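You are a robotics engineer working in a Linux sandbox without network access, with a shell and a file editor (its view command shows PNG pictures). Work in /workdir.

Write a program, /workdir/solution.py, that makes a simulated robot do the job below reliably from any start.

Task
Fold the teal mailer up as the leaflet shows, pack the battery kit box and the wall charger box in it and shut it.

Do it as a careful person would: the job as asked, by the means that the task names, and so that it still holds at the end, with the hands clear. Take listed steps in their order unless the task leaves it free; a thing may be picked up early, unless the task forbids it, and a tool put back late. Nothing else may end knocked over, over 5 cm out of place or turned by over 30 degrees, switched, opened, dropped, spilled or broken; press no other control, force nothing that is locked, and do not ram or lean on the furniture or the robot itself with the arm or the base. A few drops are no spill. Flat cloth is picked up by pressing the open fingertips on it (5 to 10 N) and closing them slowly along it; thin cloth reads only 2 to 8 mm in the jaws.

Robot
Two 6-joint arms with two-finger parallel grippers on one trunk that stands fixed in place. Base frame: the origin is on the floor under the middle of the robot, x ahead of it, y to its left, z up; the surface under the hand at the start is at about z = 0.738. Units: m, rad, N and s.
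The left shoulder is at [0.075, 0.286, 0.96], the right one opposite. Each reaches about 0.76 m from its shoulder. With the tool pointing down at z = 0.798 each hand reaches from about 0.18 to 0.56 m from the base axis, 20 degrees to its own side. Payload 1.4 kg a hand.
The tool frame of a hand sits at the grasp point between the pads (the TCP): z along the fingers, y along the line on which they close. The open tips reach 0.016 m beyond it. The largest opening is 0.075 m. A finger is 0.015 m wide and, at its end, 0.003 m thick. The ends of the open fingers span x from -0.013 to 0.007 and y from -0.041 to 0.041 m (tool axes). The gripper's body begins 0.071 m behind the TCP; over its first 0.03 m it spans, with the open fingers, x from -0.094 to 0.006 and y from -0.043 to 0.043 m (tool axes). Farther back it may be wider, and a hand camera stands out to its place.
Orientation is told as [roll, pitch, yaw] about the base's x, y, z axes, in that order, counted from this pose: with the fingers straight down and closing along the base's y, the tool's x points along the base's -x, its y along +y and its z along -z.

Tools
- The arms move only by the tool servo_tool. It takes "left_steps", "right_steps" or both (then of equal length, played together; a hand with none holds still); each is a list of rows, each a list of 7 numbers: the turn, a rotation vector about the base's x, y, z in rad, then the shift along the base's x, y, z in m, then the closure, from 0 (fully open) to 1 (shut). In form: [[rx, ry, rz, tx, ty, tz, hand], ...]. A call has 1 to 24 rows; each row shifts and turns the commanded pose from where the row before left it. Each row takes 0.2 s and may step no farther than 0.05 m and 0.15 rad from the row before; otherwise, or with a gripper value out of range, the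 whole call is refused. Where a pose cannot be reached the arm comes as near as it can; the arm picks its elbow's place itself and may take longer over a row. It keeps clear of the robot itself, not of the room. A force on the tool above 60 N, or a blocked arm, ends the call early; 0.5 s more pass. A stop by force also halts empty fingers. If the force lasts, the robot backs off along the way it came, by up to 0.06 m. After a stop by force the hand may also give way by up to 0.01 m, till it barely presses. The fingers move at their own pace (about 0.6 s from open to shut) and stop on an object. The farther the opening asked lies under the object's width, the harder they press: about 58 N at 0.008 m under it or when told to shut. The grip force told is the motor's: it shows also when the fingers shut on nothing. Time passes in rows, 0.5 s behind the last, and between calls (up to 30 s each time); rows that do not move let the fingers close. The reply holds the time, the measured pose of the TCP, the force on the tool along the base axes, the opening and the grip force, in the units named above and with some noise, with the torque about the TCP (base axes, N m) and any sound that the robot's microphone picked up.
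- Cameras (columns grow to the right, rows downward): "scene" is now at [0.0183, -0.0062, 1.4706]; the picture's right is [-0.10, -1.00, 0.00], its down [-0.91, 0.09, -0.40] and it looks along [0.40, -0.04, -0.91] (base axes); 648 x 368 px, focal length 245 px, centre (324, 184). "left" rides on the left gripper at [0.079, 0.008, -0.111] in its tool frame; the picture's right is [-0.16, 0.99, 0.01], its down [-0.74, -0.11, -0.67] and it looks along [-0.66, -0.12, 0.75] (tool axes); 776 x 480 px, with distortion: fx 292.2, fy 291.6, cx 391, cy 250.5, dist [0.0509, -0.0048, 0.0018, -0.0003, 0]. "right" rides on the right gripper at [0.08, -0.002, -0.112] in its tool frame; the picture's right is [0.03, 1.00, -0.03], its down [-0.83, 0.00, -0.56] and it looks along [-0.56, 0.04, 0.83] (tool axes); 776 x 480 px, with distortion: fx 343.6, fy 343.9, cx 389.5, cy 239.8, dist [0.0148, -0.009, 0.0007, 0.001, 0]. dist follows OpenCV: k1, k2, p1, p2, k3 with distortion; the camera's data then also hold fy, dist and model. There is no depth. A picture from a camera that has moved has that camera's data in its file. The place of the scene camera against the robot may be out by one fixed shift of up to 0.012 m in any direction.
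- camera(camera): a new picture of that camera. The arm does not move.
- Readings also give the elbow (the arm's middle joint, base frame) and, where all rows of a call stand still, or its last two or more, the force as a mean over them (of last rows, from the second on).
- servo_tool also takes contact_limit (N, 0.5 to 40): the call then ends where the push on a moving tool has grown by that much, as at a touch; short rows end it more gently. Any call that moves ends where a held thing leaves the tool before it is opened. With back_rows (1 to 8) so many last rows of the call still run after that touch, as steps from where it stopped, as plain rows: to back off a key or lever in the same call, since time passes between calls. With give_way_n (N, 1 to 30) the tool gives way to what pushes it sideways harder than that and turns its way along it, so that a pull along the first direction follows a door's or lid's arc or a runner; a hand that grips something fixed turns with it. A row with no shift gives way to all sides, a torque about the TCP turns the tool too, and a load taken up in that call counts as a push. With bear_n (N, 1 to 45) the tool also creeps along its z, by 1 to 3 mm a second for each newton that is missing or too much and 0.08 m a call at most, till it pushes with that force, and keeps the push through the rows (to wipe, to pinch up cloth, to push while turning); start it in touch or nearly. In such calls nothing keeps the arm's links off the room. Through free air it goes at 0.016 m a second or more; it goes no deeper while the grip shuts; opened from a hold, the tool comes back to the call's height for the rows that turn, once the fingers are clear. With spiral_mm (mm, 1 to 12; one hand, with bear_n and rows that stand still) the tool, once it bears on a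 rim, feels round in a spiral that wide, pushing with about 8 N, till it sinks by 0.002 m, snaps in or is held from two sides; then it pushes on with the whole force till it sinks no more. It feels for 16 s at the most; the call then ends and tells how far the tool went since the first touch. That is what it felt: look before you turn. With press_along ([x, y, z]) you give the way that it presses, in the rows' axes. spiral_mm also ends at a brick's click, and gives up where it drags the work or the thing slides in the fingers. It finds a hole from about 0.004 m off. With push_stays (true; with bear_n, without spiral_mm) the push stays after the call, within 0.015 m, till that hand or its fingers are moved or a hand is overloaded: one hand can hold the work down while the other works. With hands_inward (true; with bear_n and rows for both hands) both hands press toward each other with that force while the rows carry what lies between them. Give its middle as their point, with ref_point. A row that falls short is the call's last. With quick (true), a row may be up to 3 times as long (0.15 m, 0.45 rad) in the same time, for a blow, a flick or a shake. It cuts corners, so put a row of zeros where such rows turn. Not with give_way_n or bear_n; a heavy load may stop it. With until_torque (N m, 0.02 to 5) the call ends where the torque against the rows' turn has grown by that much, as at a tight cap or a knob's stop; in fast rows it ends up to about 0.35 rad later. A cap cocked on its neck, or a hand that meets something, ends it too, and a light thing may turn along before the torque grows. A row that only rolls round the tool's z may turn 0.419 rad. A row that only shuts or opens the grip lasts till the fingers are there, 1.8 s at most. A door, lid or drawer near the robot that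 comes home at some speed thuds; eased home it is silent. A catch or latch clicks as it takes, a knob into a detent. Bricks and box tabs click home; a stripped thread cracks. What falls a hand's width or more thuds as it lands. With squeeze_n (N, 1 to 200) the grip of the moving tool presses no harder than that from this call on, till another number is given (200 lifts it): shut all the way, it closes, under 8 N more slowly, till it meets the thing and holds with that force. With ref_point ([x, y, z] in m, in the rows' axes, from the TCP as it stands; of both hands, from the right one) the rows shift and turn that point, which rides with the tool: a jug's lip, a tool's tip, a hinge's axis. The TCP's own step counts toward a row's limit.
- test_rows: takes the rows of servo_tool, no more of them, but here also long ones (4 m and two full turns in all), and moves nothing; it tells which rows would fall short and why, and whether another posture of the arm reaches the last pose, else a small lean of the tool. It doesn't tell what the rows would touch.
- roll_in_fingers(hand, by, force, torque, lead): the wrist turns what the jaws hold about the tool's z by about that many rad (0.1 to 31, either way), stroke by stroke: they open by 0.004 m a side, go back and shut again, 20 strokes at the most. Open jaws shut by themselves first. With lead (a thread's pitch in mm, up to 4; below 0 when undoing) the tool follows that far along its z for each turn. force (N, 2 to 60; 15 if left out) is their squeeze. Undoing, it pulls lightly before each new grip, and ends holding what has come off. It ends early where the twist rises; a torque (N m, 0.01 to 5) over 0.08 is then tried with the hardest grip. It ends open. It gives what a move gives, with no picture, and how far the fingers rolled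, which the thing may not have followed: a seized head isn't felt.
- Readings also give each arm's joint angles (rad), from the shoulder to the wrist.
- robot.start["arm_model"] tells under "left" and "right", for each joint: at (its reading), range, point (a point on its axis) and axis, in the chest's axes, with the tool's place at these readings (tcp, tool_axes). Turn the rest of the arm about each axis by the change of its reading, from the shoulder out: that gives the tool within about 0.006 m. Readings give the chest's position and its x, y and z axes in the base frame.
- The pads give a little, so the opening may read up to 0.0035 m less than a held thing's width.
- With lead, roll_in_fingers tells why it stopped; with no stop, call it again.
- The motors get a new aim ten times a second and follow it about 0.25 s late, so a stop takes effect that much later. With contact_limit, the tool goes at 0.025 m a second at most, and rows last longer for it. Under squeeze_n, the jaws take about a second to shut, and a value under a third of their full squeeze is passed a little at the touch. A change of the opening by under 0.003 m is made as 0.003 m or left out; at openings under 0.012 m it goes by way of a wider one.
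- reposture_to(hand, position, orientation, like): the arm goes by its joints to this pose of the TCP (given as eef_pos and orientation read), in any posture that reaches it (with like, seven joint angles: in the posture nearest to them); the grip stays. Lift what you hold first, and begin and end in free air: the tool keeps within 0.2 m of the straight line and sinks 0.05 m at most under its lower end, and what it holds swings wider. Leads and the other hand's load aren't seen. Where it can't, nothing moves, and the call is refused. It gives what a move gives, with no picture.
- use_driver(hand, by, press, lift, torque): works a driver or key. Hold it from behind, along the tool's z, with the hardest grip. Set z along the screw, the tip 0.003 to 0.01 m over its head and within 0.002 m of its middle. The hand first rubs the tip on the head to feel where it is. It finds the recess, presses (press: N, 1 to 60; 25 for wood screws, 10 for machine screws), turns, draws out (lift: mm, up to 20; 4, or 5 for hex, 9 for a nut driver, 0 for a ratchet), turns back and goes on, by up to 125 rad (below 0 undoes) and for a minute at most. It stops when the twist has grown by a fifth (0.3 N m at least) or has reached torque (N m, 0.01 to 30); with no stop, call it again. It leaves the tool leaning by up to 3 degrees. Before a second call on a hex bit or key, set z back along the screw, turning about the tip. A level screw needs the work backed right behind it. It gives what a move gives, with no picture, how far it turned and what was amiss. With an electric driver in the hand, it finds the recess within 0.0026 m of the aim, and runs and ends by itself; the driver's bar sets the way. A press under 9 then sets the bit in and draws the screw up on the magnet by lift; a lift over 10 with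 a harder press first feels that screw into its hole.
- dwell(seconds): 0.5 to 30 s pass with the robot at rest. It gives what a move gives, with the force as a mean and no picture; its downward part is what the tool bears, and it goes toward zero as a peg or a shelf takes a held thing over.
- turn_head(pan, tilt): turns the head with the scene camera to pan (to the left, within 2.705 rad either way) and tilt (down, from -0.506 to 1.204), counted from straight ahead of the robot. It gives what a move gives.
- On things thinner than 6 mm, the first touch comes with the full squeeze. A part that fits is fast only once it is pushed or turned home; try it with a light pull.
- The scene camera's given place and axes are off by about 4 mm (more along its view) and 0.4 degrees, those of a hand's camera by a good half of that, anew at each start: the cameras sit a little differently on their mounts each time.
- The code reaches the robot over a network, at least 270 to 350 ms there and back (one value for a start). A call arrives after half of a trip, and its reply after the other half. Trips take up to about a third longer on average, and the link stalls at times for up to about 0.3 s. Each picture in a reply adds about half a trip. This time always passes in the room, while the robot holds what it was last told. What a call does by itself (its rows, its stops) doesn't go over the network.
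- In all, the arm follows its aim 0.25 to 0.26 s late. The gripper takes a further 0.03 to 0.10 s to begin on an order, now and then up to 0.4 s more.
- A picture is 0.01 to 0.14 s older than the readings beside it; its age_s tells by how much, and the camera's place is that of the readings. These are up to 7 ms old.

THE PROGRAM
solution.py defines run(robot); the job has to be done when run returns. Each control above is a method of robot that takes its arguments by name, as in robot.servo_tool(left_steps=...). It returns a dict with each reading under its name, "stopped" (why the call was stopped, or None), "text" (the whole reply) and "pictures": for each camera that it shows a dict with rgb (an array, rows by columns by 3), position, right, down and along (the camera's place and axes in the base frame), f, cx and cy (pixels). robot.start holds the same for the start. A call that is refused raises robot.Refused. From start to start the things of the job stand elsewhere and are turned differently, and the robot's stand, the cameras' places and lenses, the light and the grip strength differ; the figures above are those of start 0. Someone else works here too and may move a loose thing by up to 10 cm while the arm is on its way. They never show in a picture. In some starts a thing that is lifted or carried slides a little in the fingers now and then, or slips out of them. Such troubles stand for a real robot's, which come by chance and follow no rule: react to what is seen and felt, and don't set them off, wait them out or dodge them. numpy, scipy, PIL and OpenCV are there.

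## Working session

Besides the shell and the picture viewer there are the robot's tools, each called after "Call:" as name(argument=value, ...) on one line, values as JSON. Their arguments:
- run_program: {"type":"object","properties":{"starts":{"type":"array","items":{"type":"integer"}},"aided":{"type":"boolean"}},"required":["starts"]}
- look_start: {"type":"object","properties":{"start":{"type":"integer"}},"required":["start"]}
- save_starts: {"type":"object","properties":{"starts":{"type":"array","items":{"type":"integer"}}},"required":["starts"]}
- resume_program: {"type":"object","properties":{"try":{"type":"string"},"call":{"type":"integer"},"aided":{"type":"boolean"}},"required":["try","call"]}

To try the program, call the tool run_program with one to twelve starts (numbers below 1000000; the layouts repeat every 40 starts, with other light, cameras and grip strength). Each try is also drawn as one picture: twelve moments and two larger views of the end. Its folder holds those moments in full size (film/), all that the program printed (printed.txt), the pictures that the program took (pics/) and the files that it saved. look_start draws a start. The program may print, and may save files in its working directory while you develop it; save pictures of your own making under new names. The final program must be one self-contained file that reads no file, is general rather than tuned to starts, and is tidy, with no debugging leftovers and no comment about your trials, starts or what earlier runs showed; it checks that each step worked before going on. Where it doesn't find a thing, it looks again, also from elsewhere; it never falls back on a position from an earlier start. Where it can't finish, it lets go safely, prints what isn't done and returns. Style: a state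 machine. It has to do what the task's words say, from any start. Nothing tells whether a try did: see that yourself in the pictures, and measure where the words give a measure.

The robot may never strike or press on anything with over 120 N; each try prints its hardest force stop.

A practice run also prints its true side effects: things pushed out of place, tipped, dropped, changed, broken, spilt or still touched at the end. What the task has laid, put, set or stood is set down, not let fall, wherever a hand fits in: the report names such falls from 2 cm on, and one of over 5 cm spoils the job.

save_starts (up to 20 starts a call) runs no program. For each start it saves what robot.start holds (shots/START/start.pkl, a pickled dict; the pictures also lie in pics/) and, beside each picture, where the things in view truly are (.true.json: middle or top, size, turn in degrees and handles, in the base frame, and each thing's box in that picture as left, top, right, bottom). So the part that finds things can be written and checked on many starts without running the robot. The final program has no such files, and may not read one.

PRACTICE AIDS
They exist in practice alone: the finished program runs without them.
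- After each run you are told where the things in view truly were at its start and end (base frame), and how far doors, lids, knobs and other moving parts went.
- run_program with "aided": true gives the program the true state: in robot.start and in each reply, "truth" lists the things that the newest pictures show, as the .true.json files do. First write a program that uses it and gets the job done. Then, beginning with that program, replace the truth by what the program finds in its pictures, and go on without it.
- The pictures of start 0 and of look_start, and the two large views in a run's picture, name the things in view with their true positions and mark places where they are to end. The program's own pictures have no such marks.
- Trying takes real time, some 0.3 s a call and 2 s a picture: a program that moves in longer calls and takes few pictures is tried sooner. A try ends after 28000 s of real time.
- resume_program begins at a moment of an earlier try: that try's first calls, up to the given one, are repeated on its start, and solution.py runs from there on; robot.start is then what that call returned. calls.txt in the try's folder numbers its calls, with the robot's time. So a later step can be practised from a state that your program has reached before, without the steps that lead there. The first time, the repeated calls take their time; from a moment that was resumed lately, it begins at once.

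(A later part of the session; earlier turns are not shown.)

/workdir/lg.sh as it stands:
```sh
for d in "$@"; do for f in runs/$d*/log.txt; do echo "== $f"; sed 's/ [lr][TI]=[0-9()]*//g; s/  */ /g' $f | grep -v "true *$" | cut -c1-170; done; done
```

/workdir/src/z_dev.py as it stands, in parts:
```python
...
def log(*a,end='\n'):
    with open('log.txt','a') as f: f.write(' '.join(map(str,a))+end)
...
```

Call:
run_program(starts=[1,9,18,23,37,5], aided=true)

```text
start 1: the program ran to its end; ended at 660 s after 308 calls; force stops 0; side effects: none; picture: runs/100_start1/film.png
truly, at the start (base frame, m): teal mailer middle [0.413, 0.207, 0.74], turned -132.0 degrees; battery kit box middle [0.57, -0.133, 0.747], turned -131.0 degrees; teal mailer inside top [0.416, 0.204, 0.741], turned -132.0 degrees; wall charger box middle [0.423, -0.131, 0.752], turned 73.0 degrees; teal mailer front wall middle [0.338, 0.274, 0.74], turned to 0.0 degrees (shut 90.0, open 0.0); teal mailer right front ear middle [0.248, 0.173, 0.74], turned to -0.0 degrees (shut 90.0, open 0.0); teal mailer right outer wall middle [0.317, 0.1, 0.74], turned to 0.0 degrees (shut 90.0, open 0.0); teal mailer right wall top middle [0.292, 0.072, 0.74], turned to 0.0 degrees (shut 90.0, open 0.0); teal mailer back wall middle [0.488, 0.139, 0.74], turned to -0.0 degrees (shut 90.0, open 0.0); teal mailer left front ear middle [0.429, 0.374, 0.74], turned to -0.0 degrees (shut 90.0, open 0.0); teal mailer right inner wall middle [0.267, 0.044, 0.74], turned to 0.0 degrees (shut 90.0, open 0.0); lens ring middle [0.449, -0.444, 0.753], turned -104.0 degrees; teal mailer right back ear middle [0.397, 0.039, 0.74], turned to 0.0 degrees (shut 90.0, open 0.0); teal mailer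 left outer wall middle [0.508, 0.313, 0.74], turned to 0.0 degrees (shut 90.0, open 0.0); lens ring middle [0.461, -0.397, 0.753], turned -104.0 degrees; camera module middle [0.475, -0.339, 0.755], turned -104.0 degrees
truly, at the end (base frame, m): teal mailer middle [0.445, 0.119, 0.74], turned -92.0 degrees; battery kit box middle [0.338, -0.456, 0.747], turned 89.0 degrees; teal mailer inside top [0.449, 0.119, 0.741], turned -92.0 degrees; wall charger box middle [0.361, -0.332, 0.752], turned -91.0 degrees; lens ring middle [0.449, -0.444, 0.753], turned -104.0 degrees; lens ring middle [0.461, -0.397, 0.753], turned -104.0 degrees; camera module middle [0.475, -0.339, 0.755], turned -104.0 degrees; loudspeaker middle [0.502, -0.461, 0.755], turned -104.0 degrees; sim reader middle [0.515, -0.408, 0.755], turned -104.0 degrees; teal mailer left front ear middle [0.357, 0.256, 0.762], turned to -0.2 degrees (shut 90.0, open 0.0); teal mailer left outer wall middle [0.449, 0.262, 0.74], turned to 0.2 degrees (shut 90.0, open 0.0); camera module middle [0.486, -0.292, 0.755], turned -104.0 degrees; teal mailer left wall top middle [0.45, 0.299, 0.74], turned to -0.1 degrees (shut 90.0, open 0.0); teal mailer left back ear middle [0.545, 0.251, 0.755], turned to -0.0 degrees (shut 90.0, open 0.0); vibration motor middle [0.528, -0.354, 0.755], turned -104.0 degrees; teal mailer left inner wall middle [0.451, 0.337, 0.74], turned to -0.1 degrees (shut 90.0, open 0.0)
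truly, parts that move: teal mailer front wall turns from 90 (shut) to 0 (open) degrees: 0 at the start, 0 to 69.2 on the way, 42.3 at the end; teal mailer right front ear turns from 90 (shut) to 0 (open) degrees: -0 at the start, -0.1 to -0 on the way, -0.1 at the end; teal mailer right outer wall turns from 90 (shut) to 0 (open) degrees: 0 at the start, 0 to 1.9 on the way, 0.1 at the end; teal mailer right wall top turns from 90 (shut) to 0 (open) degrees: 0 at the start, -0.1 to 0 on the way, -0.1 at the end; teal mailer back wall turns from 90 (shut) to 0 (open) degrees: -0 at the start, -0 to 79.6 on the way, 27 at the end; teal mailer left front ear turns from 90 (shut) to 0 (open) degrees: -0 at the start, -0.2 to 0.1 on the way, -0.2 at the end; teal mailer right inner wall turns from 90 (shut) to 0 (open) degrees: 0 at the start, -0.1 to 0 on the way, -0.1 at the end; teal mailer right back ear turns from 90 (shut) to 0 (open) degrees: 0 at the start, 0 to 0.5 on the way, 0.4 at the end

start 9: the program ran to its end; ended at 1689 s after 653 calls; force stops 0; side effects: none; picture: runs/100_start9/film.png
truly, at the start (base frame, m): teal mailer middle [0.447, 0.158, 0.743], turned -133.0 degrees; battery kit box middle [0.364, -0.176, 0.751], turned -142.0 degrees; teal mailer inside top [0.45, 0.155, 0.745], turned -133.0 degrees; wall charger box middle [0.612, -0.173, 0.755], turned 112.0 degrees; lens ring middle [0.426, -0.456, 0.756], turned -125.0 degrees; lens ring middle [0.452, -0.418, 0.756], turned -125.0 degrees; loudspeaker middle [0.464, -0.488, 0.758], turned -125.0 degrees; yellow cloth middle [0.493, 0.638, 0.76], its own corners [[0.577, 0.646, 0.748], [0.523, 0.587, 0.744], [0.406, 0.621, 0.743], [0.46, 0.752, 0.744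]], 29% lying open; sim reader middle [0.494, -0.445, 0.758], turned -125.0 degrees; camera module middle [0.486, -0.371, 0.758], turned -125.0 degrees; charging coil middle [0.51, -0.538, 0.756], turned -125.0 degrees; parts carrier middle [0.516, -0.435, 0.749], turned -125.0 degrees; vibration motor middle [0.525, -0.401, 0.758], turned -125.0 degrees; camera module middle [0.512, -0.333, 0.758], turned -125.0 degrees; teal mailer left front ear middle [0.467, 0.325, 0.743], turned to -0.0 degrees (shut 90.0, open 0.0); phone battery pack middle [0.552, -0.479, 0.759], turned -125.0 degrees
truly, at the end (base frame, m): teal mailer middle [0.431, 0.075, 0.743], turned -92.0 degrees; battery kit box middle [0.362, -0.354, 0.752], turned 151.0 degrees; teal mailer inside top [0.435, 0.075, 0.745], turned -92.0 degrees; wall charger box middle [0.282, -0.275, 0.755], turned -58.0 degrees; lens ring middle [0.426, -0.456, 0.756], turned -125.0 degrees; loudspeaker middle [0.464, -0.488, 0.758], turned -125.0 degrees; lens ring middle [0.452, -0.418, 0.756], turned -125.0 degrees; sim reader middle [0.494, -0.445, 0.758], turned -125.0 degrees; charging coil middle [0.51, -0.538, 0.756], turned -125.0 degrees; camera module middle [0.486, -0.371, 0.758], turned -125.0 degrees; yellow cloth middle [0.493, 0.638, 0.76], its own corners [[0.577, 0.646, 0.748], [0.523, 0.587, 0.744], [0.406, 0.621, 0.743], [0.46, 0.752, 0.744]], 29% lying open; parts carrier middle [0.516, -0.435, 0.749], turned -125.0 degrees; vibration motor middle [0.525, -0.401, 0.758], turned -125.0 degrees; phone battery pack middle [0.552, -0.479, 0.759], turned -125.0 degrees; camera module middle [0.512, -0.333, 0.758], turned -125.0 degrees; teal mailer left inner wall middle [0.434, 0.207, 0.808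], turned to 80.9 degrees (shut 90.0, open 0.0)
truly, parts that move: teal mailer left front ear turns from 90 (shut) to 0 (open) degrees: -0 at the start, -19.2 to 157.3 on the way, 84.3 at the end; teal mailer front wall turns from 90 (shut) to 0 (open) degrees: 0 at the start, 0 to 143.9 on the way, 79.3 at the end; teal mailer right front ear turns from 90 (shut) to 0 (open) degrees: -0 at the start, -19.2 to 157.1 on the way, 83.9 at the end; teal mailer left outer wall turns from 90 (shut) to 0 (open) degrees: 0 at the start, -0.7 to 91 on the way, 39.7 at the end; teal mailer right outer wall turns from 90 (shut) to 0 (open) degrees: 0 at the start, -0.5 to 1.6 on the way, 0 at the end; teal mailer back wall turns from 90 (shut) to 0 (open) degrees: -0 at the start, -0 to 142.4 on the way, 76.8 at the end; teal mailer left wall top turns from 90 (shut) to 0 (open) degrees: 0 at the start, -0.8 to 69.9 on the way, 38.3 at the end; teal mailer right wall top turns from 90 (shut) to 0 (open) degrees: 0 at the start, -0.4 to 1.1 on the way, -0.3 at the end

start 18: the program ran to its end; ended at 1876 s after 791 calls; force stops 0; side effects: none; picture: runs/100_start18/film.png
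truly, at the start (base frame, m): teal mailer middle [0.28, 0.157, 0.733], turned -101.0 degrees; battery kit box middle [0.293, -0.167, 0.74], turned 106.0 degrees; teal mailer inside top [0.284, 0.156, 0.735], turned -101.0 degrees; wall charger box middle [0.395, -0.108, 0.745], turned 139.0 degrees; teal mailer back wall middle [0.379, 0.138, 0.733], turned to -0.0 degrees (shut 90.0, open 0.0); teal mailer right inner wall middle [0.239, -0.057, 0.733], turned to 0.0 degrees (shut 90.0, open 0.0); teal mailer front wall middle [0.181, 0.176, 0.733], turned to 0.0 degrees (shut 90.0, open 0.0); teal mailer right wall top middle [0.246, -0.021, 0.733], turned to 0.0 degrees (shut 90.0, open 0.0); teal mailer right back ear middle [0.352, 0.006, 0.733], turned to 0.0 degrees (shut 90.0, open 0.0); teal mailer left outer wall middle [0.307, 0.297, 0.733], turned to 0.0 degrees (shut 90.0, open 0.0); teal mailer right outer wall middle [0.253, 0.017, 0.733], turned to 0.0 degrees (shut 90.0, open 0.0); camera module middle [0.418, -0.26, 0.749], turned -83.0 degrees; teal mailer left back ear middle [0.403, 0.271, 0.733], turned to 0.0 degrees (shut 90.0, open 0.0); teal mailer left front ear middle [0.208, 0.308, 0.733], turned to -0.0 degrees (shut 90.0, open 0.0); teal mailer left wall top middle [0.314, 0.335, 0.733], turned to 0.0 degrees (shut 90.0, open 0.0); teal mailer right front ear middle [0.157, 0.043, 0.733], turned to -0.0 degrees (shut 90.0, open 0.0)
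truly, at the end (base frame, m): teal mailer middle [0.422, 0.058, 0.733], turned -93.0 degrees; battery kit box middle [0.343, -0.437, 0.74], turned -90.0 degrees; teal mailer inside top [0.426, 0.058, 0.735], turned -93.0 degrees; wall charger box middle [0.285, -0.298, 0.745], turned 120.0 degrees; lens ring middle [0.436, -0.417, 0.747], turned -83.0 degrees; yellow cloth middle [0.16, 0.665, 0.75], its own corners [[0.237, 0.701, 0.738], [0.205, 0.627, 0.734], [0.083, 0.622, 0.733], [0.091, 0.763, 0.734]], 29% lying open; lens ring middle [0.43, -0.368, 0.747], turned -83.0 degrees; loudspeaker middle [0.486, -0.415, 0.749], turned -83.0 degrees; camera module middle [0.423, -0.308, 0.749], turned -83.0 degrees; sim reader middle [0.48, -0.361, 0.749], turned -83.0 degrees; camera module middle [0.418, -0.26, 0.749], turned -83.0 degrees; vibration motor middle [0.474, -0.304, 0.749], turned -83.0 degrees; parts carrier middle [0.489, -0.337, 0.74], turned -83.0 degrees; white tray middle [0.43, 0.737, 0.744], turned -80.0 degrees; charging coil middle [0.556, -0.422, 0.747], turned -83.0 degrees; teal mailer left wall top middle [0.429, 0.209, 0.791], turned to 38.3 degrees (shut 90.0, open 0.0)
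truly, parts that move: teal mailer back wall turns from 90 (shut) to 0 (open) degrees: -0 at the start, -0 to 142.1 on the way, 74.5 at the end; teal mailer right inner wall turns from 90 (shut) to 0 (open) degrees: 0 at the start, 0 to 0.7 on the way, 0.2 at the end; teal mailer front wall turns from 90 (shut) to 0 (open) degrees: 0 at the start, 0 to 141.5 on the way, 78.6 at the end; teal mailer right wall top turns from 90 (shut) to 0 (open) degrees: 0 at the start, -0.4 to 0.5 on the way, -0.2 at the end; teal mailer right back ear turns from 90 (shut) to 0 (open) degrees: 0 at the start, -12.3 to 157.3 on the way, 80.8 at the end; teal mailer left outer wall turns from 90 (shut) to 0 (open) degrees: 0 at the start, -2.3 to 91.4 on the way, 51.6 at the end; teal mailer right outer wall turns from 90 (shut) to 0 (open) degrees: 0 at the start, -1.6 to 2.5 on the way, 0 at the end; teal mailer left back ear turns from 90 (shut) to 0 (open) degrees: 0 at the start, -12.3 to 157.8 on the way, 88.5 at the end

start 23: the program ran to its end; ended at 595 s after 285 calls; force stops 0; side effects: none; picture: runs/100_start23/film.png
truly, at the start (base frame, m): teal mailer middle [0.319, 0.336, 0.746], turned -90.0 degrees; battery kit box middle [0.308, -0.002, 0.754], turned 82.0 degrees; teal mailer inside top [0.323, 0.336, 0.748], turned -90.0 degrees; wall charger box middle [0.637, 0.057, 0.757], turned -151.0 degrees; teal mailer front wall middle [0.219, 0.336, 0.746], turned to 0.0 degrees (shut 90.0, open 0.0); camera module middle [0.515, -0.22, 0.763], turned -37.0 degrees; teal mailer right front ear middle [0.22, 0.201, 0.746], turned to -0.0 degrees (shut 90.0, open 0.0); teal mailer right outer wall middle [0.32, 0.193, 0.746], turned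 to 0.0 degrees (shut 90.0, open 0.0); teal mailer left front ear middle [0.219, 0.471, 0.746], turned to -0.0 degrees (shut 90.0, open 0.0); teal mailer back wall middle [0.421, 0.336, 0.746], turned to -0.0 degrees (shut 90.0, open 0.0); teal mailer left outer wall middle [0.319, 0.479, 0.746], turned to 0.0 degrees (shut 90.0, open 0.0); camera module middle [0.552, -0.248, 0.763], turned -37.0 degrees; teal mailer right wall top middle [0.32, 0.155, 0.746], turned to 0.0 degrees (shut 90.0, open 0.0); teal mailer left wall top middle [0.319, 0.517, 0.746], turned to 0.0 degrees (shut 90.0, open 0.0); teal mailer right back ear middle [0.419, 0.201, 0.746], turned to 0.0 degrees (shut 90.0, open 0.0); earpiece middle [0.545, -0.18, 0.762], turned -37.0 degrees
truly, at the end (base frame, m): teal mailer middle [0.394, 0.183, 0.754], turned -118.0 degrees; battery kit box middle [0.398, -0.426, 0.754], turned 0.0 degrees; teal mailer inside top [0.398, 0.181, 0.755], turned -118.0 degrees; wall charger box middle [0.464, 0.595, 0.757], turned -179.0 degrees; teal mailer left front ear middle [0.371, 0.349, 0.765], turned to -0.2 degrees (shut 90.0, open 0.0); teal mailer left outer wall middle [0.462, 0.309, 0.754], turned to -0.0 degrees (shut 90.0, open 0.0); teal mailer right back ear middle [0.417, 0.017, 0.747], turned to 0.4 degrees (shut 90.0, open 0.0); teal mailer front wall middle [0.306, 0.231, 0.765], turned to 0.9 degrees (shut 90.0, open 0.0); teal mailer right outer wall middle [0.326, 0.057, 0.754], turned to 1.0 degrees (shut 90.0, open 0.0); teal mailer right wall top middle [0.308, 0.024, 0.755], turned to 0.0 degrees (shut 90.0, open 0.0); teal mailer left wall top middle [0.48, 0.342, 0.754], turned to 0.0 degrees (shut 90.0, open 0.0); teal mailer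 right inner wall middle [0.291, -0.009, 0.755], turned to 0.0 degrees (shut 90.0, open 0.0); teal mailer left inner wall middle [0.497, 0.375, 0.754], turned to 0.0 degrees (shut 90.0, open 0.0); teal mailer right lid wing middle [0.513, -0.021, 0.746], turned to 0.4 degrees (shut 90.0, open 0.0); teal mailer back wall middle [0.483, 0.135, 0.746], turned to 6.2 degrees (shut 90.0, open 0.0); teal mailer right front ear middle [0.243, 0.111, 0.765], turned to -0.1 degrees (shut 90.0, open 0.0)
truly, parts that move: teal mailer front wall turns from 90 (shut) to 0 (open) degrees: 0 at the start, -0.1 to 0.9 on the way, 0.9 at the end; teal mailer right front ear turns from 90 (shut) to 0 (open) degrees: -0 at the start, -0.1 to -0 on the way, -0.1 at the end; teal mailer right outer wall turns from 90 (shut) to 0 (open) degrees: 0 at the start, 0 to 1.5 on the way, 1 at the end; teal mailer left front ear turns from 90 (shut) to 0 (open) degrees: -0 at the start, -0.2 to -0 on the way, -0.2 at the end; teal mailer back wall turns from 90 (shut) to 0 (open) degrees: -0 at the start, -0 to 7.1 on the way, 6.2 at the end; teal mailer left outer wall turns from 90 (shut) to 0 (open) degrees: 0 at the start, 0 to 0 on the way, -0 at the end; teal mailer right wall top turns from 90 (shut) to 0 (open) degrees: 0 at the start, 0 to 0 on the way, 0 at the end; teal mailer left wall top turns from 90 (shut) to 0 (open) degrees: 0 at the start, 0 to 0 on the way, 0 at the end

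start 37: the program ran to its end; ended at 529 s after 237 calls; force stops 0; side effects: none; picture: runs/100_start37/film.png
truly, at the start (base frame, m): teal mailer middle [0.38, 0.199, 0.749], turned -46.0 degrees; battery kit box middle [0.652, 0.108, 0.756], turned -69.0 degrees; teal mailer inside top [0.383, 0.202, 0.75], turned -46.0 degrees; wall charger box middle [0.375, -0.105, 0.759], turned 154.0 degrees; teal mailer left outer wall middle [0.281, 0.302, 0.749], turned to 0.0 degrees (shut 90.0, open 0.0); teal mailer left wall top middle [0.255, 0.33, 0.749], turned to 0.0 degrees (shut 90.0, open 0.0); teal mailer left back ear middle [0.359, 0.366, 0.749], turned to 0.0 degrees (shut 90.0, open 0.0); teal mailer left front ear middle [0.215, 0.228, 0.749], turned to -0.0 degrees (shut 90.0, open 0.0); teal mailer left inner wall middle [0.229, 0.357, 0.749], turned to 0.0 degrees (shut 90.0, open 0.0); teal mailer back wall middle [0.453, 0.269, 0.749], turned to -0.0 degrees (shut 90.0, open 0.0); teal mailer front wall middle [0.308, 0.129, 0.749], turned to 0.0 degrees (shut 90.0, open 0.0); lens ring middle [0.563, -0.353, 0.763], turned -80.0 degrees; lens ring middle [0.572, -0.404, 0.763], turned -80.0 degrees; camera module middle [0.552, -0.29, 0.766], turned -80.0 degrees; teal mailer left lid wing middle [0.441, 0.427, 0.749], turned to 0.0 degrees (shut 90.0, open 0.0); camera module middle [0.542, -0.239, 0.766], turned -80.0 degrees
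truly, at the end (base frame, m): teal mailer middle [0.4, 0.088, 0.749], turned -79.0 degrees; battery kit box middle [0.356, 0.502, 0.756], turned 31.0 degrees; teal mailer inside top [0.404, 0.089, 0.75], turned -79.0 degrees; wall charger box middle [0.414, -0.36, 0.759], turned -180.0 degrees; teal mailer left outer wall middle [0.374, 0.229, 0.749], turned to 0.2 degrees (shut 90.0, open 0.0); teal mailer left wall top middle [0.367, 0.266, 0.749], turned to 0.0 degrees (shut 90.0, open 0.0); teal mailer right outer wall middle [0.426, -0.052, 0.749], turned to 0.1 degrees (shut 90.0, open 0.0); teal mailer right wall top middle [0.433, -0.09, 0.749], turned to -0.0 degrees (shut 90.0, open 0.0); teal mailer left back ear middle [0.473, 0.239, 0.749], turned to 0.2 degrees (shut 90.0, open 0.0); teal mailer left inner wall middle [0.36, 0.303, 0.749], turned to 0.1 degrees (shut 90.0, open 0.0); teal mailer right front ear middle [0.326, -0.063, 0.749], turned to -0.0 degrees (shut 90.0, open 0.0); teal mailer right inner wall middle [0.439, -0.126, 0.749], turned to 0.0 degrees (shut 90.0, open 0.0); teal mailer left front ear middle [0.277, 0.203, 0.749], turned to -0.0 degrees (shut 90.0, open 0.0); teal mailer right back ear middle [0.522, -0.026, 0.749], turned to 0.0 degrees (shut 90.0, open 0.0); teal mailer back wall middle [0.499, 0.107, 0.749], turned to 0.1 degrees (shut 90.0, open 0.0); teal mailer front wall middle [0.301, 0.07, 0.749], turned to -0.2 degrees (shut 90.0, open 0.0)
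truly, parts that move: teal mailer left outer wall turns from 90 (shut) to 0 (open) degrees: 0 at the start, 0 to 0.6 on the way, 0.2 at the end; teal mailer left wall top turns from 90 (shut) to 0 (open) degrees: 0 at the start, 0 to 0.1 on the way, 0 at the end; teal mailer left back ear turns from 90 (shut) to 0 (open) degrees: 0 at the start, 0 to 0.2 on the way, 0.2 at the end; teal mailer left front ear turns from 90 (shut) to 0 (open) degrees: -0 at the start, -0 to -0 on the way, -0 at the end; teal mailer left inner wall turns from 90 (shut) to 0 (open) degrees: 0 at the start, 0 to 0.1 on the way, 0.1 at the end; teal mailer back wall turns from 90 (shut) to 0 (open) degrees: -0 at the start, -0 to 3.1 on the way, 0.1 at the end; teal mailer front wall turns from 90 (shut) to 0 (open) degrees: 0 at the start, -0.4 to 0.7 on the way, -0.2 at the end; teal mailer left lid wing turns from 90 (shut) to 0 (open) degrees: 0 at the start, 0 to 0.2 on the way, 0.2 at the end

start 5: the program ran to its end; ended at 1471 s after 666 calls; force stops 0; side effects: none; picture: runs/100_start5/film.png
truly, at the start (base frame, m): teal mailer middle [0.388, 0.237, 0.735], turned -88.0 degrees; battery kit box middle [0.305, -0.188, 0.743], turned 89.0 degrees; teal mailer inside top [0.392, 0.237, 0.736], turned -88.0 degrees; wall charger box middle [0.553, -0.145, 0.746], turned -173.0 degrees; teal mailer front wall middle [0.287, 0.234, 0.735], turned to 0.0 degrees (shut 90.0, open 0.0); teal mailer right front ear middle [0.293, 0.099, 0.735], turned to -0.0 degrees (shut 90.0, open 0.0); teal mailer right outer wall middle [0.393, 0.094, 0.735], turned to 0.0 degrees (shut 90.0, open 0.0); teal mailer back wall middle [0.489, 0.24, 0.735], turned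 to -0.0 degrees (shut 90.0, open 0.0); teal mailer right wall top middle [0.394, 0.056, 0.735], turned to 0.0 degrees (shut 90.0, open 0.0); teal mailer left front ear middle [0.284, 0.368, 0.735], turned to -0.0 degrees (shut 90.0, open 0.0); teal mailer left outer wall middle [0.383, 0.38, 0.735], turned to 0.0 degrees (shut 90.0, open 0.0); teal mailer right back ear middle [0.492, 0.105, 0.735], turned to 0.0 degrees (shut 90.0, open 0.0); teal mailer right inner wall middle [0.395, 0.019, 0.735], turned to 0.0 degrees (shut 90.0, open 0.0); teal mailer left wall top middle [0.382, 0.418, 0.735], turned to 0.0 degrees (shut 90.0, open 0.0); teal mailer left back ear middle [0.483, 0.375, 0.735], turned to 0.0 degrees (shut 90.0, open 0.0); lens ring middle [0.491, -0.418, 0.749], turned -83.0 degrees
truly, at the end (base frame, m): yellow cloth middle [0.357, 0.647, 0.752], its own corners [[0.439, 0.668, 0.74], [0.394, 0.601, 0.736], [0.274, 0.617, 0.734], [0.307, 0.755, 0.736]], 29% lying open; lens ring middle [0.497, -0.469, 0.749], turned -83.0 degrees; lens ring middle [0.491, -0.418, 0.749], turned -83.0 degrees; camera module middle [0.483, -0.354, 0.751], turned -83.0 degrees; loudspeaker middle [0.546, -0.467, 0.751], turned -83.0 degrees; sim reader middle [0.539, -0.41, 0.751], turned -83.0 degrees; camera module middle [0.476, -0.303, 0.751], turned -83.0 degrees; teal mailer left wall top middle [0.429, 0.203, 0.805], turned to 81.7 degrees (shut 90.0, open 0.0); vibration motor middle [0.531, -0.35, 0.751], turned -83.0 degrees; parts carrier middle [0.547, -0.385, 0.742], turned -83.0 degrees; teal mailer left outer wall middle [0.428, 0.206, 0.77], turned to 89.7 degrees (shut 90.0, open 0.0); teal mailer left inner wall middle [0.429, 0.2, 0.771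], turned to 98.6 degrees (shut 90.0, open 0.0); teal mailer left lid wing middle [0.429, 0.196, 0.776], turned to 88.1 degrees (shut 90.0, open 0.0); earpiece middle [0.525, -0.297, 0.751], turned -83.0 degrees; charging coil middle [0.613, -0.475, 0.749], turned -83.0 degrees; phone battery pack middle [0.603, -0.395, 0.752], turned -83.0 degrees
truly, parts that move: teal mailer front wall turns from 90 (shut) to 0 (open) degrees: 0 at the start, 0 to 144 on the way, 89.3 at the end; teal mailer right front ear turns from 90 (shut) to 0 (open) degrees: -0 at the start, -19.7 to 158.2 on the way, 89.6 at the end; teal mailer right outer wall turns from 90 (shut) to 0 (open) degrees: 0 at the start, -0.3 to 90.4 on the way, 89.6 at the end; teal mailer back wall turns from 90 (shut) to 0 (open) degrees: -0 at the start, -0 to 141 on the way, 91 at the end; teal mailer right wall top turns from 90 (shut) to 0 (open) degrees: 0 at the start, -0.4 to 98.8 on the way, 92.3 at the end; teal mailer left front ear turns from 90 (shut) to 0 (open) degrees: -0 at the start, -19.7 to 157.5 on the way, 89.6 at the end; teal mailer left outer wall turns from 90 (shut) to 0 (open) degrees: 0 at the start, -2.6 to 90.5 on the way, 89.7 at the end; teal mailer right back ear turns from 90 (shut) to 0 (open) degrees: 0 at the start, -7.7 to 159.3 on the way, 89.6 at the end
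```

```bash
cd /workdir && sh lg.sh 100_start1/ 100_start23 100_start37 2>/dev/null; sh lg.sh 100_start1
```

```text
== runs/100_start1/*/log.txt
== runs/100_start23/log.txt
 box b 316,1 81 
 box w 643,60 -152 
cal [0.4 0.2 0.4 0.4 0.3 0.5 0.2 0.4] [0.4 0.4 0.2 0.3 0.3 0.2 0.4 0.2]
64 PLAN draw_carton l[45] 0s
67 PLAN draw_carton l[47] 0s
70 PLAN draw_carton l[47] 0s
 box w 545,154 -151 was 553,151 -152
 [99] stopped in row 15 (left hand): the held thing left the tool; the commanded pose is now the measured one
In state clear: stopped in row 15 (left hand): the held thing left the tool; the commanded pose is now the measured one
 106 saw 0.77 @324,345/0.9 0s
 box w 551,218 -163 was 538,160 0
 115 saw 0.86 0s
 box w 550,214 -163 was 552,220 -163
 box b 403,-434 1 was 401,-424 -0
144 PLAN drag l[30,5] r[51,19] 0s
 164 saw 0.93 @384,186/-23.1 1s
cal [0.5 0.4 0.6 0.5 0.3 0.6 0.2 0.2 0.3 0.6 0.4 0.4 0.3 0.4 0.3 0.4] [0.3 0.5 0.4 0.3 0.3 0.3 0.4 0.3 0.4 0.2 0.2 0.4 0.4 0.6 0.6 0.2]
200 PLAN raise_front l[57,70,14,-25,5] r[112,93,90,3,-12] B3@20 6s
In state walls: the fingers have missed the card
 220 saw 0.92 @395,190/-27.1 1s
 box b 403,-423 -2 was 403,-434 1
 225 saw 0.91 1s
225 PLAN drag l[30,5] r[30,5] 0s
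 242 saw 0.93 @380,185/-21.0 0s
242 PLAN drag l[30,5] r[30,5] 0s
 260 saw 0.91 @390,184/-25.0 0s
260 PLAN raise_front l[48,82,14,-12,5] r[105,94,93,11,8] 11s
In state walls: the fingers have missed the card
 280 saw 0.90 @401,186/-28.7 tilt6.4 F=-0 B=6 1s
 285 saw 0.91 tilt6.2 1s
END clear 285 real 719 cpu 58
== runs/100_start37/log.txt
 box b 653,107 -69 
 box w 380,-104 154 
cal [0.1 0.5 0.3 0.4 0.3 0.6 0.4 0.3] [0.3 0.1 0.3 0.3 0.3 0.3 0.3 0.2]
65 PLAN draw_carton l[48] 0s
68 PLAN draw_carton l[47] 0s
109 PLAN drag l[30,5] r[30,5] 0s
 127 saw 0.97 @397,96/6.8 1s
cal [0.4 0.6 0.5 0.5 0.2 0.6 0.2 0.2 0.4 0.3 0.3 0.4 0.2 0.3 0.4 0.2] [0.3 0.3 0.4 0.2 0.4 0.2 0.5 0.2 0.2 0.2 0.3 0.4 0.5 0.2 0.6 0.1]
163 PLAN raise_front r[70,78,19,-24,16] l[105,83,69,-4,7] 4s
In state walls: the fingers have missed the card
 183 saw 0.92 @400,92/8.3 1s
 188 saw 0.97 1s
188 PLAN raise_front r[64,84,22,-22,17] l[106,75,78,-1,6] 9s
In state walls: the fingers have missed the card
 208 saw 0.92 @402,90/9.5 1s
 213 saw 0.96 1s
213 PLAN raise_front r[62,82,19,-16,14] l[106,71,82,3,8] 7s
In state walls: the fingers have missed the card
 232 saw 0.93 1s
 237 saw 0.96 1s
END clear 237 real 662 cpu 56
== runs/100_start1/log.txt
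 box b 569,-122 -131 
 box w 427,-122 73 
cal [0.3 0.4 0.4 0.4 0.3 0.2 0.5 0.2] [0.9 0.4 0.8 1.6 0.4 1. 0.6 0.2]
 box b 343,-450 90 was 340,-440 -90
91 PLAN drag l[41,5] r[30,5] 0s
 109 saw 0.97 @355,78/1.2 1s
cal [0.4 0.4 0.4 0.4 0.5 0.3 0.4 0.3 0.3 0.4 0.3 0.3 0.4 0.3 0.4 0.5] [1.3 0.6 0.7 1.7 0.4 0.8 0.7 0.5 0.9 0.3 0.7 1.7 0.8 0.3 0.6 0.5]
145 PLAN raise_front r[59,83,26,-18,22] l[106,70,80,0,14] 7s
 166 saw 0.90 @371,63/-1.3 F=36 B=30 2s
166 PLAN drag l[45,15,72] 0s
 180 saw 0.93 @446,131/0.3 1s
 box w 358,-279 -77 was 364,-325 -91
In state clear: the wall charger box has been moved
 192 saw 0.96 0s
 box w 364,-321 -91 was 358,-279 -77
 199 saw 0.93 0s
 box b 319,-439 -90 was 343,-450 90
 box b 343,-450 90 was 319,-439 -90
202 PLAN drag l[45,15,72] 0s
 217 saw 0.93 @452,132/-0.5 0s
217 PLAN drag l[45,15,72] 0s
 [223] stopped in row 10 (left hand): the held thing left the tool; the commanded pose is now the measured one
 234 saw 0.93 @448,130/-0.4 0s
 box w 359,-281 -79 was 364,-324 -91
234 PLAN drag l[45,15,72] 0s
 [240] stopped in row 10 (left hand): the held thing left the tool; the commanded pose is now the measured one
 250 saw 0.94 1s
In state clear: the wall charger box has been moved
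 262 saw 0.96 0s
 box b 344,-443 90 was 343,-450 90
 box w 364,-321 -91 was 359,-280 -78
 269 saw 0.94 0s
 box b 319,-440 -90 was 344,-443 90
 box b 343,-450 90 was 319,-440 -90
272 PLAN drag l[45,15,72] 0s
 286 saw 0.94 1s
 box w 358,-279 -77 was 364,-324 -91
In state clear: the wall charger box has been moved
 298 saw 0.96 0s
 box w 365,-321 -91 was 358,-279 -77
 305 saw 0.94 0s
 box b 320,-439 -90 was 343,-450 90
 box b 343,-450 90 was 320,-439 -90
END clear 308 real 738 cpu 59
== runs/100_start18/log.txt
 box w 392,-113 139 
cal [0.1 0.2 0.3 0.4 0.3 0.3 0.5 0.4] [0.7 0.5 1.3 0.9 0.6 0.4 0.9 0.4]
 box b 288,-171 106 
97 PLAN drag l[44,-1] r[15,-2] 1s
 115 saw 0.90 @322,71/-23.5 1s
 box w 272,-304 110 was 283,-302 120
cal [0.3 0.1 0.4 0.5 0.4 0.4 0.6 0.4 0.3 0.4 0.4 0.3 0.2 0.3 0.4 0.3] [1.2 0.6 1. 1.6 0.8 0.3 0.5 0.4 1.1 0.4 0.6 0.8 0.9 0.4 0.4 0.6]
151 PLAN raise_front l[82,70,33,-24,23] r[104,53,70,-10,-8] 4s
 173 saw 0.93 @336,65/-24.8 F=41 B=23 1s
173 PLAN drag l[53,9,82] 1s
 [179] stopped in row 10 (left hand): the held thing left the tool; the commanded pose is now the measured one
 192 saw 0.94 @377,19/-20.3 1s
 box w 280,-306 120 was 272,-303 109
192 PLAN drag l[45,15,72] 0s
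 207 saw 0.94 @371,27/-14.9 tilt4.4 0s
207 PLAN hold_base l[5,0,60,25,-20] 0s
 216 saw 0.94 0s
216 PLAN raise_back r[208,136,12,14,60,182,124,16,0,69] l[4,-1,60,26,-24] 6s
 229 saw 0.93 B=42 1s
229 PLAN drag l[45,15,72] 0s
 [234] stopped in row 10 (left hand): the held thing left the tool; the commanded pose is now the measured one
 245 saw 0.96 @410,69/-1.6 B=37 1s
245 PLAN drag l[45,15,72] 0s
 259 saw 0.93 @390,70/2.1 0s
259 PLAN drag l[45,15,72] 0s
 274 saw 0.92 @389,66/2.7 0s
274 PLAN drag l[45,15,72] 0s
 [281] stopped in row 10 (left hand): the held thing left the tool; the commanded pose is now the measured one
 291 saw 0.93 0s
291 PLAN drag l[45,15,72] 0s
 306 saw 0.93 @406,40/-20.9 1s
306 PLAN drag l[45,15,72] 0s
 [312] stopped in row 10 (left hand): the held thing left the tool; the commanded pose is now the measured one
 323 saw 0.93 @415,41/-21.2 0s
323 PLAN drag l[45,15,72] 0s
 [328] stopped in row 10 (left hand): the held thing left the tool; the commanded pose is now the measured one
 340 saw 0.93 @391,76/2.5 1s
340 PLAN drag l[45,15,72] 0s
 [346] stopped in row 10 (left hand): the held thing left the tool; the commanded pose is now the measured one
 [347] stopped in row 1 (left hand): the held thing left the tool; the commanded pose is now the measured one
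 358 saw 0.93 @390,71/4.5 0s
358 PLAN drag l[45,15,72] 0s
 [365] stopped in row 10 (left hand): the held thing left the tool; the commanded pose is now the measured one
 377 saw 0.92 0s
377 PLAN crease_back r[186,131,3,19,71,150,93,18,1,71,147,86,14,0,34]M6@11 l[14,197,90,36] 28s
 394 saw 0.95 B=74 1s
394 PLAN crease_front r[-37,101,22,-11,-28] l[38,83,85,39,-7] 2s
 408 saw 0.89 F=79 1s
408 PLAN crease_back_ear l[85,-7,7,63,83,10,35,27,83,48,35,-15,16] r[0,200,85,35] 1s
 423 saw 0.89 B=59 lBE=82 1s
423 PLAN twist_front_ear l[0,15] r[0,200,85,35] 0s
 441 saw 0.90 lFE=85 2s
441 PLAN crease_back_ear r[83,10,1,48,83,10,35,28,83,48,35,-15,20] l[0,200,85,35] 1s
 455 saw 0.89 B=54 rBE=82 2s
455 PLAN twist_front_ear r[0,15] l[0,200,85,35] 0s
 473 saw 0.89 rFE=84 2s
473 PLAN lift_side l[0,12] r[-12,35,45,26,12] 0s
 491 saw 0.90 @393,51/3.8 1s
491 PLAN stand_front l[-20,90,20,-22] r[0,200,85,35] 0s
 510 saw 0.89 0s
510 PLAN stand_back l[214,137,7,34,54]O3@0 r[0,200,85,35] 4s
 526 saw 0.90 B=75 0s
526 PLAN fold_side l[12,18,34,55] r[-12,35,45,26,12] 1s
 [555] stopped in row 10 (left hand): the held thing left the tool; the commanded pose is now the measured one
 565 saw 0.88 lO=52 2s
565 PLAN stand_front l[-20,90,20,-22] r[0,200,85,35] 0s
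 584 saw 0.88 @400,51/1.8 0s
584 PLAN stand_back l[194,129,1,19,67] r[0,199,89,34] 3s
 600 saw 0.89 B=75 0s
600 PLAN fold_side l[12,18,34,55] r[-12,35,45,26,12] 1s
 629 saw 0.87 @407,52/-0.0 lO=52 1s
629 PLAN stand_front l[-20,90,20,-22] r[0,200,85,35] 0s
 648 saw 0.88 0s
648 PLAN stand_back l[197,129,-2,27,74] r[0,200,84,35] 5s
 662 saw 0.88 B=75 lBE=81(88) 0s
662 PLAN fold_side l[10,18,33,55] r[-12,35,45,26,12] 0s
 690 saw 0.87 @411,52/-1.3 lO=53 1s
690 PLAN stand_front l[-20,90,20,-22] r[0,200,85,35] 0s
 709 saw 0.88 0s
709 PLAN stand_back l[219,132,-6,18,49] r[0,200,90,39] 4s
 724 saw 0.88 B=75 0s
724 PLAN fold_side l[11,18,33,55] r[-12,35,45,26,12] 1s
 752 saw 0.88 @414,53/-2.3 lO=53 1s
752 PLAN stand_front l[-20,90,20,-22] r[0,200,85,35] 0s
 771 saw 0.88 0s
771 PLAN stand_back l[220,135,17,35,42]O7@0 r[0,200,85,35] 8s
 787 saw 0.86 B=75 lBE=82(88) 0s
Not done: left fold side did not work, so the mailer is not folded, packed and shut.
END done 791 real 2592 cpu 195
```

View /workdir/runs/100_start5/film.png

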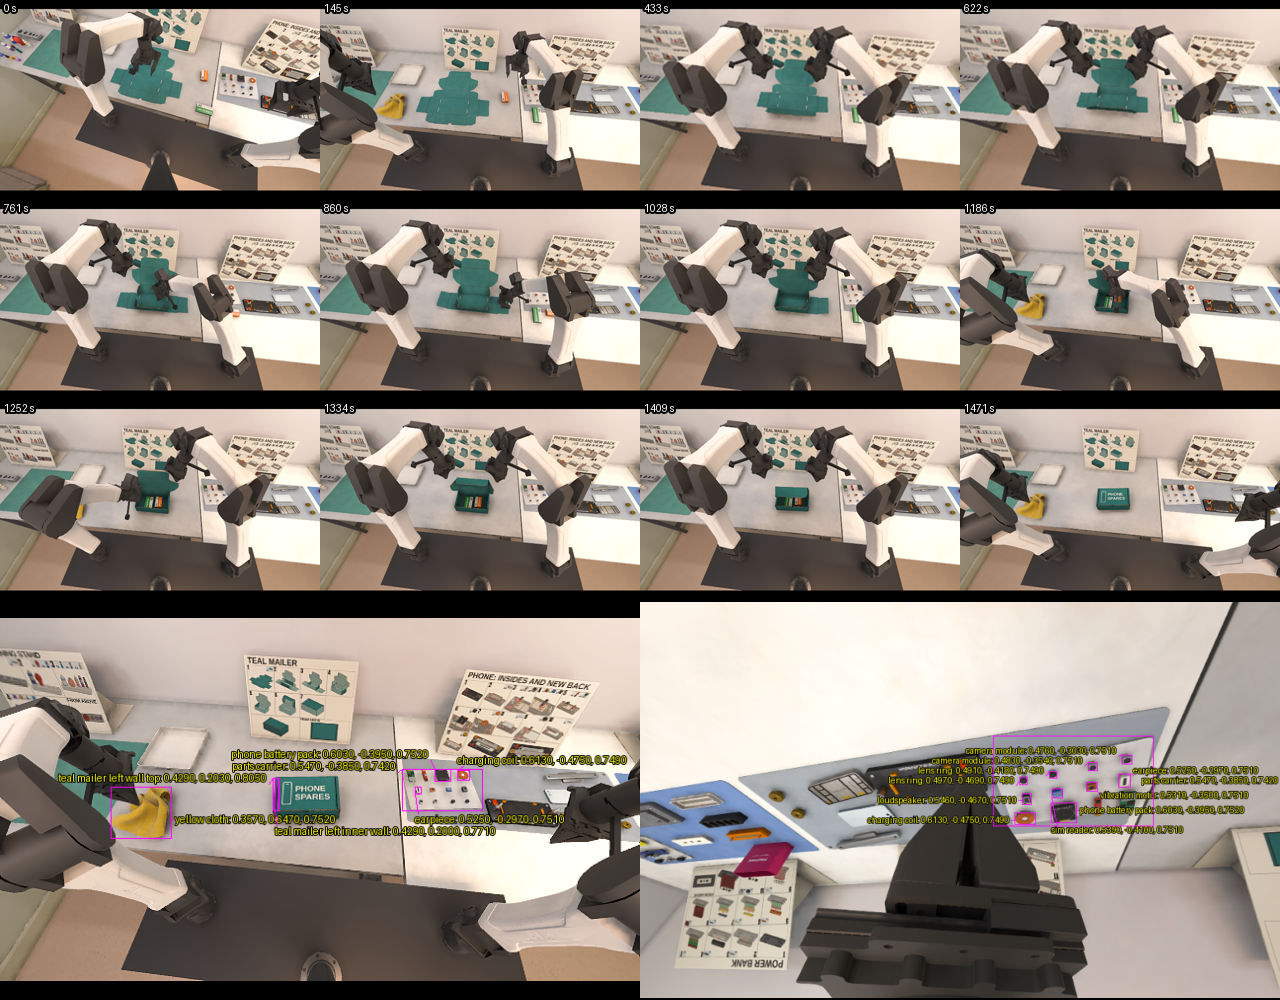

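```bash
cd /workdir && sh lg.sh 100_start5 100_start9 | sed 's/: the held thing left the tool; the commanded pose is now the measured one/ LEFT/' | grep -v '^cal'; cat > lg.sh <<'E'
for d in "$@"; do for f in runs/$d/log.txt runs/${d}_*/log.txt; do [ -f $f ] || continue; echo "== $f"; sed 's/ [lr][TI]=[0-9()]*//g; s/  */ /g; s/stopped in row.*the held thing left the tool.*/LEFT/' $f | grep -v "true *$" | grep -v '^cal' | cut -c1-170; done; done
E
```

```text
== runs/100_start5/log.txt
 box b 308,-191 89 
 box w 555,-148 -175 
In state clear: the wall charger box has been moved
 76 saw 0.94 0s
 box w 492,-125 -175 was 555,-148 6
 82 saw 0.97 0s
 box w 401,-447 90 was 400,-440 -90
116 PLAN drag l[30,5] r[30,5] 0s
 134 saw 0.97 @382,176/1.2 0s
134 PLAN drag l[30,5] r[30,5] 0s
 152 saw 0.97 0s
152 PLAN drag l[30,5] r[30,5] 0s
 170 saw 0.96 0s
170 PLAN drag l[30,5] r[30,5] 0s
 188 saw 0.96 @381,179/0.1 0s
188 PLAN raise_front r[77,83,24,-29,23] l[104,33,67,15,14] 16s
 210 saw 0.95 @407,172/1.9 F=33 B=30 1s
210 PLAN drag r[45,15,72] 0s
 [216] stopped in row 10 (right hand) LEFT
 [217] stopped in row 1 (right hand) LEFT
 228 saw 0.94 @438,101/0.3 F=39 1s
228 PLAN raise_back r[203,132,3,30,61,182,121,3,6,75] l[4,-1,59,26,-24] 6s
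 240 saw 0.93 B=45 1s
240 PLAN crease_back r[193,131,5,18,57,157,94,5,-3,74,148,86,15,0,35]M8@4 l[0,200,87,36] 25s
 260 saw 0.94 @437,101/-0.3 B=78 1s
260 PLAN crease_front l[-36,97,22,-20,-26] r[35,78,63,35,-3] 4s
 274 saw 0.85 F=80 lFE=-4 rFE=-5 1s
274 PLAN crease_back_ear l[83,2,6,50,83,6,38,30,83,50,37,-13,20] r[0,200,85,35] 1s
 290 saw 0.87 B=63 lBE=87 1s
290 PLAN twist_front_ear l[0,15] r[0,200,85,35] 0s
 308 saw 0.87 lFE=85 2s
308 PLAN crease_back_ear r[83,4,5,52,83,10,35,28,83,48,35,-15,20] l[0,200,85,35] 0s
 322 saw 0.88 B=57 rBE=84 2s
322 PLAN twist_front_ear r[0,15] l[0,200,85,35] 0s
 340 saw 0.89 rFE=85 2s
340 PLAN lift_side l[0,12] r[-12,35,45,26,12] 0s
 356 saw 0.88 @441,83/0.7 1s
356 PLAN drag l[45,15,80] 0s
 371 saw 0.91 @428,98/-0.4 1s
371 PLAN stand_front l[-20,90,20,-22] r[0,200,85,35] 0s
 389 saw 0.90 0s
389 PLAN stand_back l[194,132,-4,15,69] r[0,200,85,35] 2s
 405 saw 0.87 B=80 0s
405 PLAN fold_side l[13,18,33,55] r[-12,35,45,26,12] 1s
 [425] heard: click, click
 434 saw 0.82 @435,102/-3.1 F=88 B=88 lO=87 2s
434 PLAN lift_side r[-7,23] l[-15,35,35,24,2] 2s
 450 saw 0.81 @438,118/-3.6 1s
450 PLAN drag l[-30,42,25] 0s
 465 saw 0.80 @427,100/-0.1 1s
465 PLAN fold_side r[12,8,34,48]O3@1 l[-13,33,42,27,4] 4s
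 [481] stopped in row 7 (right hand) LEFT
 [483] heard: click, click
 496 saw 0.73 rO=90 1s
 box b 417,133 -1 was 431,132 0
551 PLAN twist_wing l[3,222,50,20] r[-30,42,25] 0s
 567 saw 0.73 @424,94/-0.1 lW=53 1s
567 PLAN twist_wing r[2,222,50,20] l[-30,43,35] 1s
 584 saw 0.72 rW=56 1s
584 PLAN twist_flap r[-10,48,24,12] l[-37,48,31] 6s
 601 saw 0.74 @424,97/-0.2 flap=73 1s
601 PLAN lead_wings l[62,15,35] r[62,15,35] 0s
 619 saw 0.71 @378,108/3.1 lid=32 lW=88 rW=87 1s
619 PLAN drag l[15,0,20,38] r[15,0,20,38] 0s
 636 saw 0.73 @435,99/3.1 0s
636 PLAN tuck_flap r[15,41] l[15,0,20,38] 1s
 664 saw 0.81 @444,96/6.7 lid=93 flap=95(89) 1s
END done 666 real 1832 cpu 154
== runs/100_start9/log.txt
 box b 363,-184 -142 
 box w 614,-184 112 
60 PLAN draw_carton r[32] 0s
63 PLAN draw_carton r[32] 0s
 box w 520,-218 112 was 514,-214 112
95 PLAN drag l[30,5] r[96,5] 0s
 113 saw 0.95 @419,143/-1.1 0s
 box w 279,-291 -62 was 280,-285 -58
113 PLAN drag l[30,5] r[30,5] 0s
 127 saw 0.96 @407,140/3.3 0s
127 PLAN raise_front r[75,68,17,-12,16] l[109,94,78,8,-8] 9s
In state walls: the fingers have missed the card
 146 saw 0.92 tilt3.9 B=5 1s
 151 saw 0.95 tilt4.0 1s
151 PLAN raise_front r[70,83,26,-17] l[105,94,101,3,15] 5s
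 168 saw 0.91 @409,135/5.7 F=43 B=32 1s
168 PLAN drag r[45,15,72] 0s
 183 saw 0.91 @428,77/1.1 1s
183 PLAN raise_back r[203,131,4,29,61,182,122,10,10,73] l[4,0,60,25,-24] 7s
 195 saw 0.95 B=43 1s
195 PLAN crease_back r[177,131,1,10,57,148,92,28,17,77,148,86,7,-18,31]R5@13 M7@4 l[11,209,91,28] 25s
 210 saw 0.95 B=35 1s
210 PLAN crease_back r[171,127,-11,-1,64,156,94,-1,-9,76,148,86,5,4,25]R3@5 M5@11 l[0,200,87,36] 34s
 225 saw 0.95 B=69 1s
225 PLAN crease_back r[189,125,13,26,69,152,91,-6,-18,71,148,86,18,-2,34]M6@11 l[0,201,97,38] 31s
 240 saw 0.95 B=76 1s
240 PLAN crease_front l[-35,97,24,-19,-23] r[34,79,63,35,0] 3s
 254 saw 0.88 F=79 lFE=-5 rFE=-5 1s
254 PLAN crease_back_ear l[83,2,5,50,83,8,38,28,83,48,36,-16,20] r[0,200,85,35] 0s
 271 saw 0.88 B=58 lBE=85 1s
271 PLAN twist_front_ear l[0,15] r[0,200,85,35] 0s
 289 saw 0.88 lFE=85 1s
289 PLAN crease_back_ear r[83,6,3,53,83,10,35,28,83,48,35,-15,20]T3@1 l[0,200,85,35] 1s
 304 saw 0.89 rBE=89 2s
304 PLAN twist_front_ear r[0,15] l[0,200,85,35] 0s
 322 saw 0.88 rFE=85 2s
322 PLAN lift_side l[0,12] r[-12,35,45,26,12] 0s
 339 saw 0.89 @432,67/1.8 1s
339 PLAN drag l[45,15,80] 0s
 353 saw 0.88 @429,70/-0.0 0s
353 PLAN stand_front l[-20,90,20,-22] r[0,200,85,35] 0s
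 372 saw 0.87 0s
372 PLAN stand_back l[177,136,24,30,51] r[0,200,85,35] 2s
 386 saw 0.88 B=77 0s
386 PLAN fold_side l[13,18,33,55] r[-12,35,45,26,12] 1s
 421 saw 0.88 lO=52 1s
421 PLAN stand_front l[-20,90,20,-22] r[0,200,85,35] 0s
 440 saw 0.83 lO=39 0s
440 PLAN stand_back l[214,117,25,26,42] r[0,200,85,35] 2s
 456 saw 0.84 B=77 0s
456 PLAN fold_side l[19,18,32,55]R3@0 T12@2 r[-12,35,46,25,13] 4s
 487 saw 0.86 lO=50 1s
487 PLAN stand_front l[-20,90,20,-22] r[0,200,85,35] 0s
 506 saw 0.84 lO=38 0s
506 PLAN stand_back l[210,134,19,24,42] r[0,200,85,35] 2s
 520 saw 0.83 B=78 0s
520 PLAN fold_side l[17,18,33,55]R3@0 T13@2 r[-12,35,45,26,12] 5s
 [528] stopped in row 16 (left hand) LEFT
 [529] stopped in row 1 (left hand) LEFT
 [538] stopped in row 12 (left hand) LEFT
 548 saw 0.87 lO=52 1s
548 PLAN stand_front l[-20,90,20,-22] r[0,200,85,35] 0s
 567 saw 0.85 lO=39 0s
567 PLAN stand_back l[176,137,23,23,44] r[0,200,85,35] 2s
 583 saw 0.85 B=77 0s
583 PLAN fold_side l[17,19,32,55]R3@0 T12@2 r[-12,36,42,27,13] 4s
 [591] stopped in row 16 (left hand) LEFT
 [599] stopped in row 5 (left hand) LEFT
 614 saw 0.86 lO=39 1s
614 PLAN stand_front l[-20,90,20,-22] r[0,200,85,35] 0s
 633 saw 0.85 0s
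633 PLAN stand_back l[214,121,10,19,43] r[0,200,85,35] 2s
 649 saw 0.85 B=77 0s
Not done: left fold side did not work, so the mailer is not folded, packed and shut.
END done 653 real 2315 cpu 232
```

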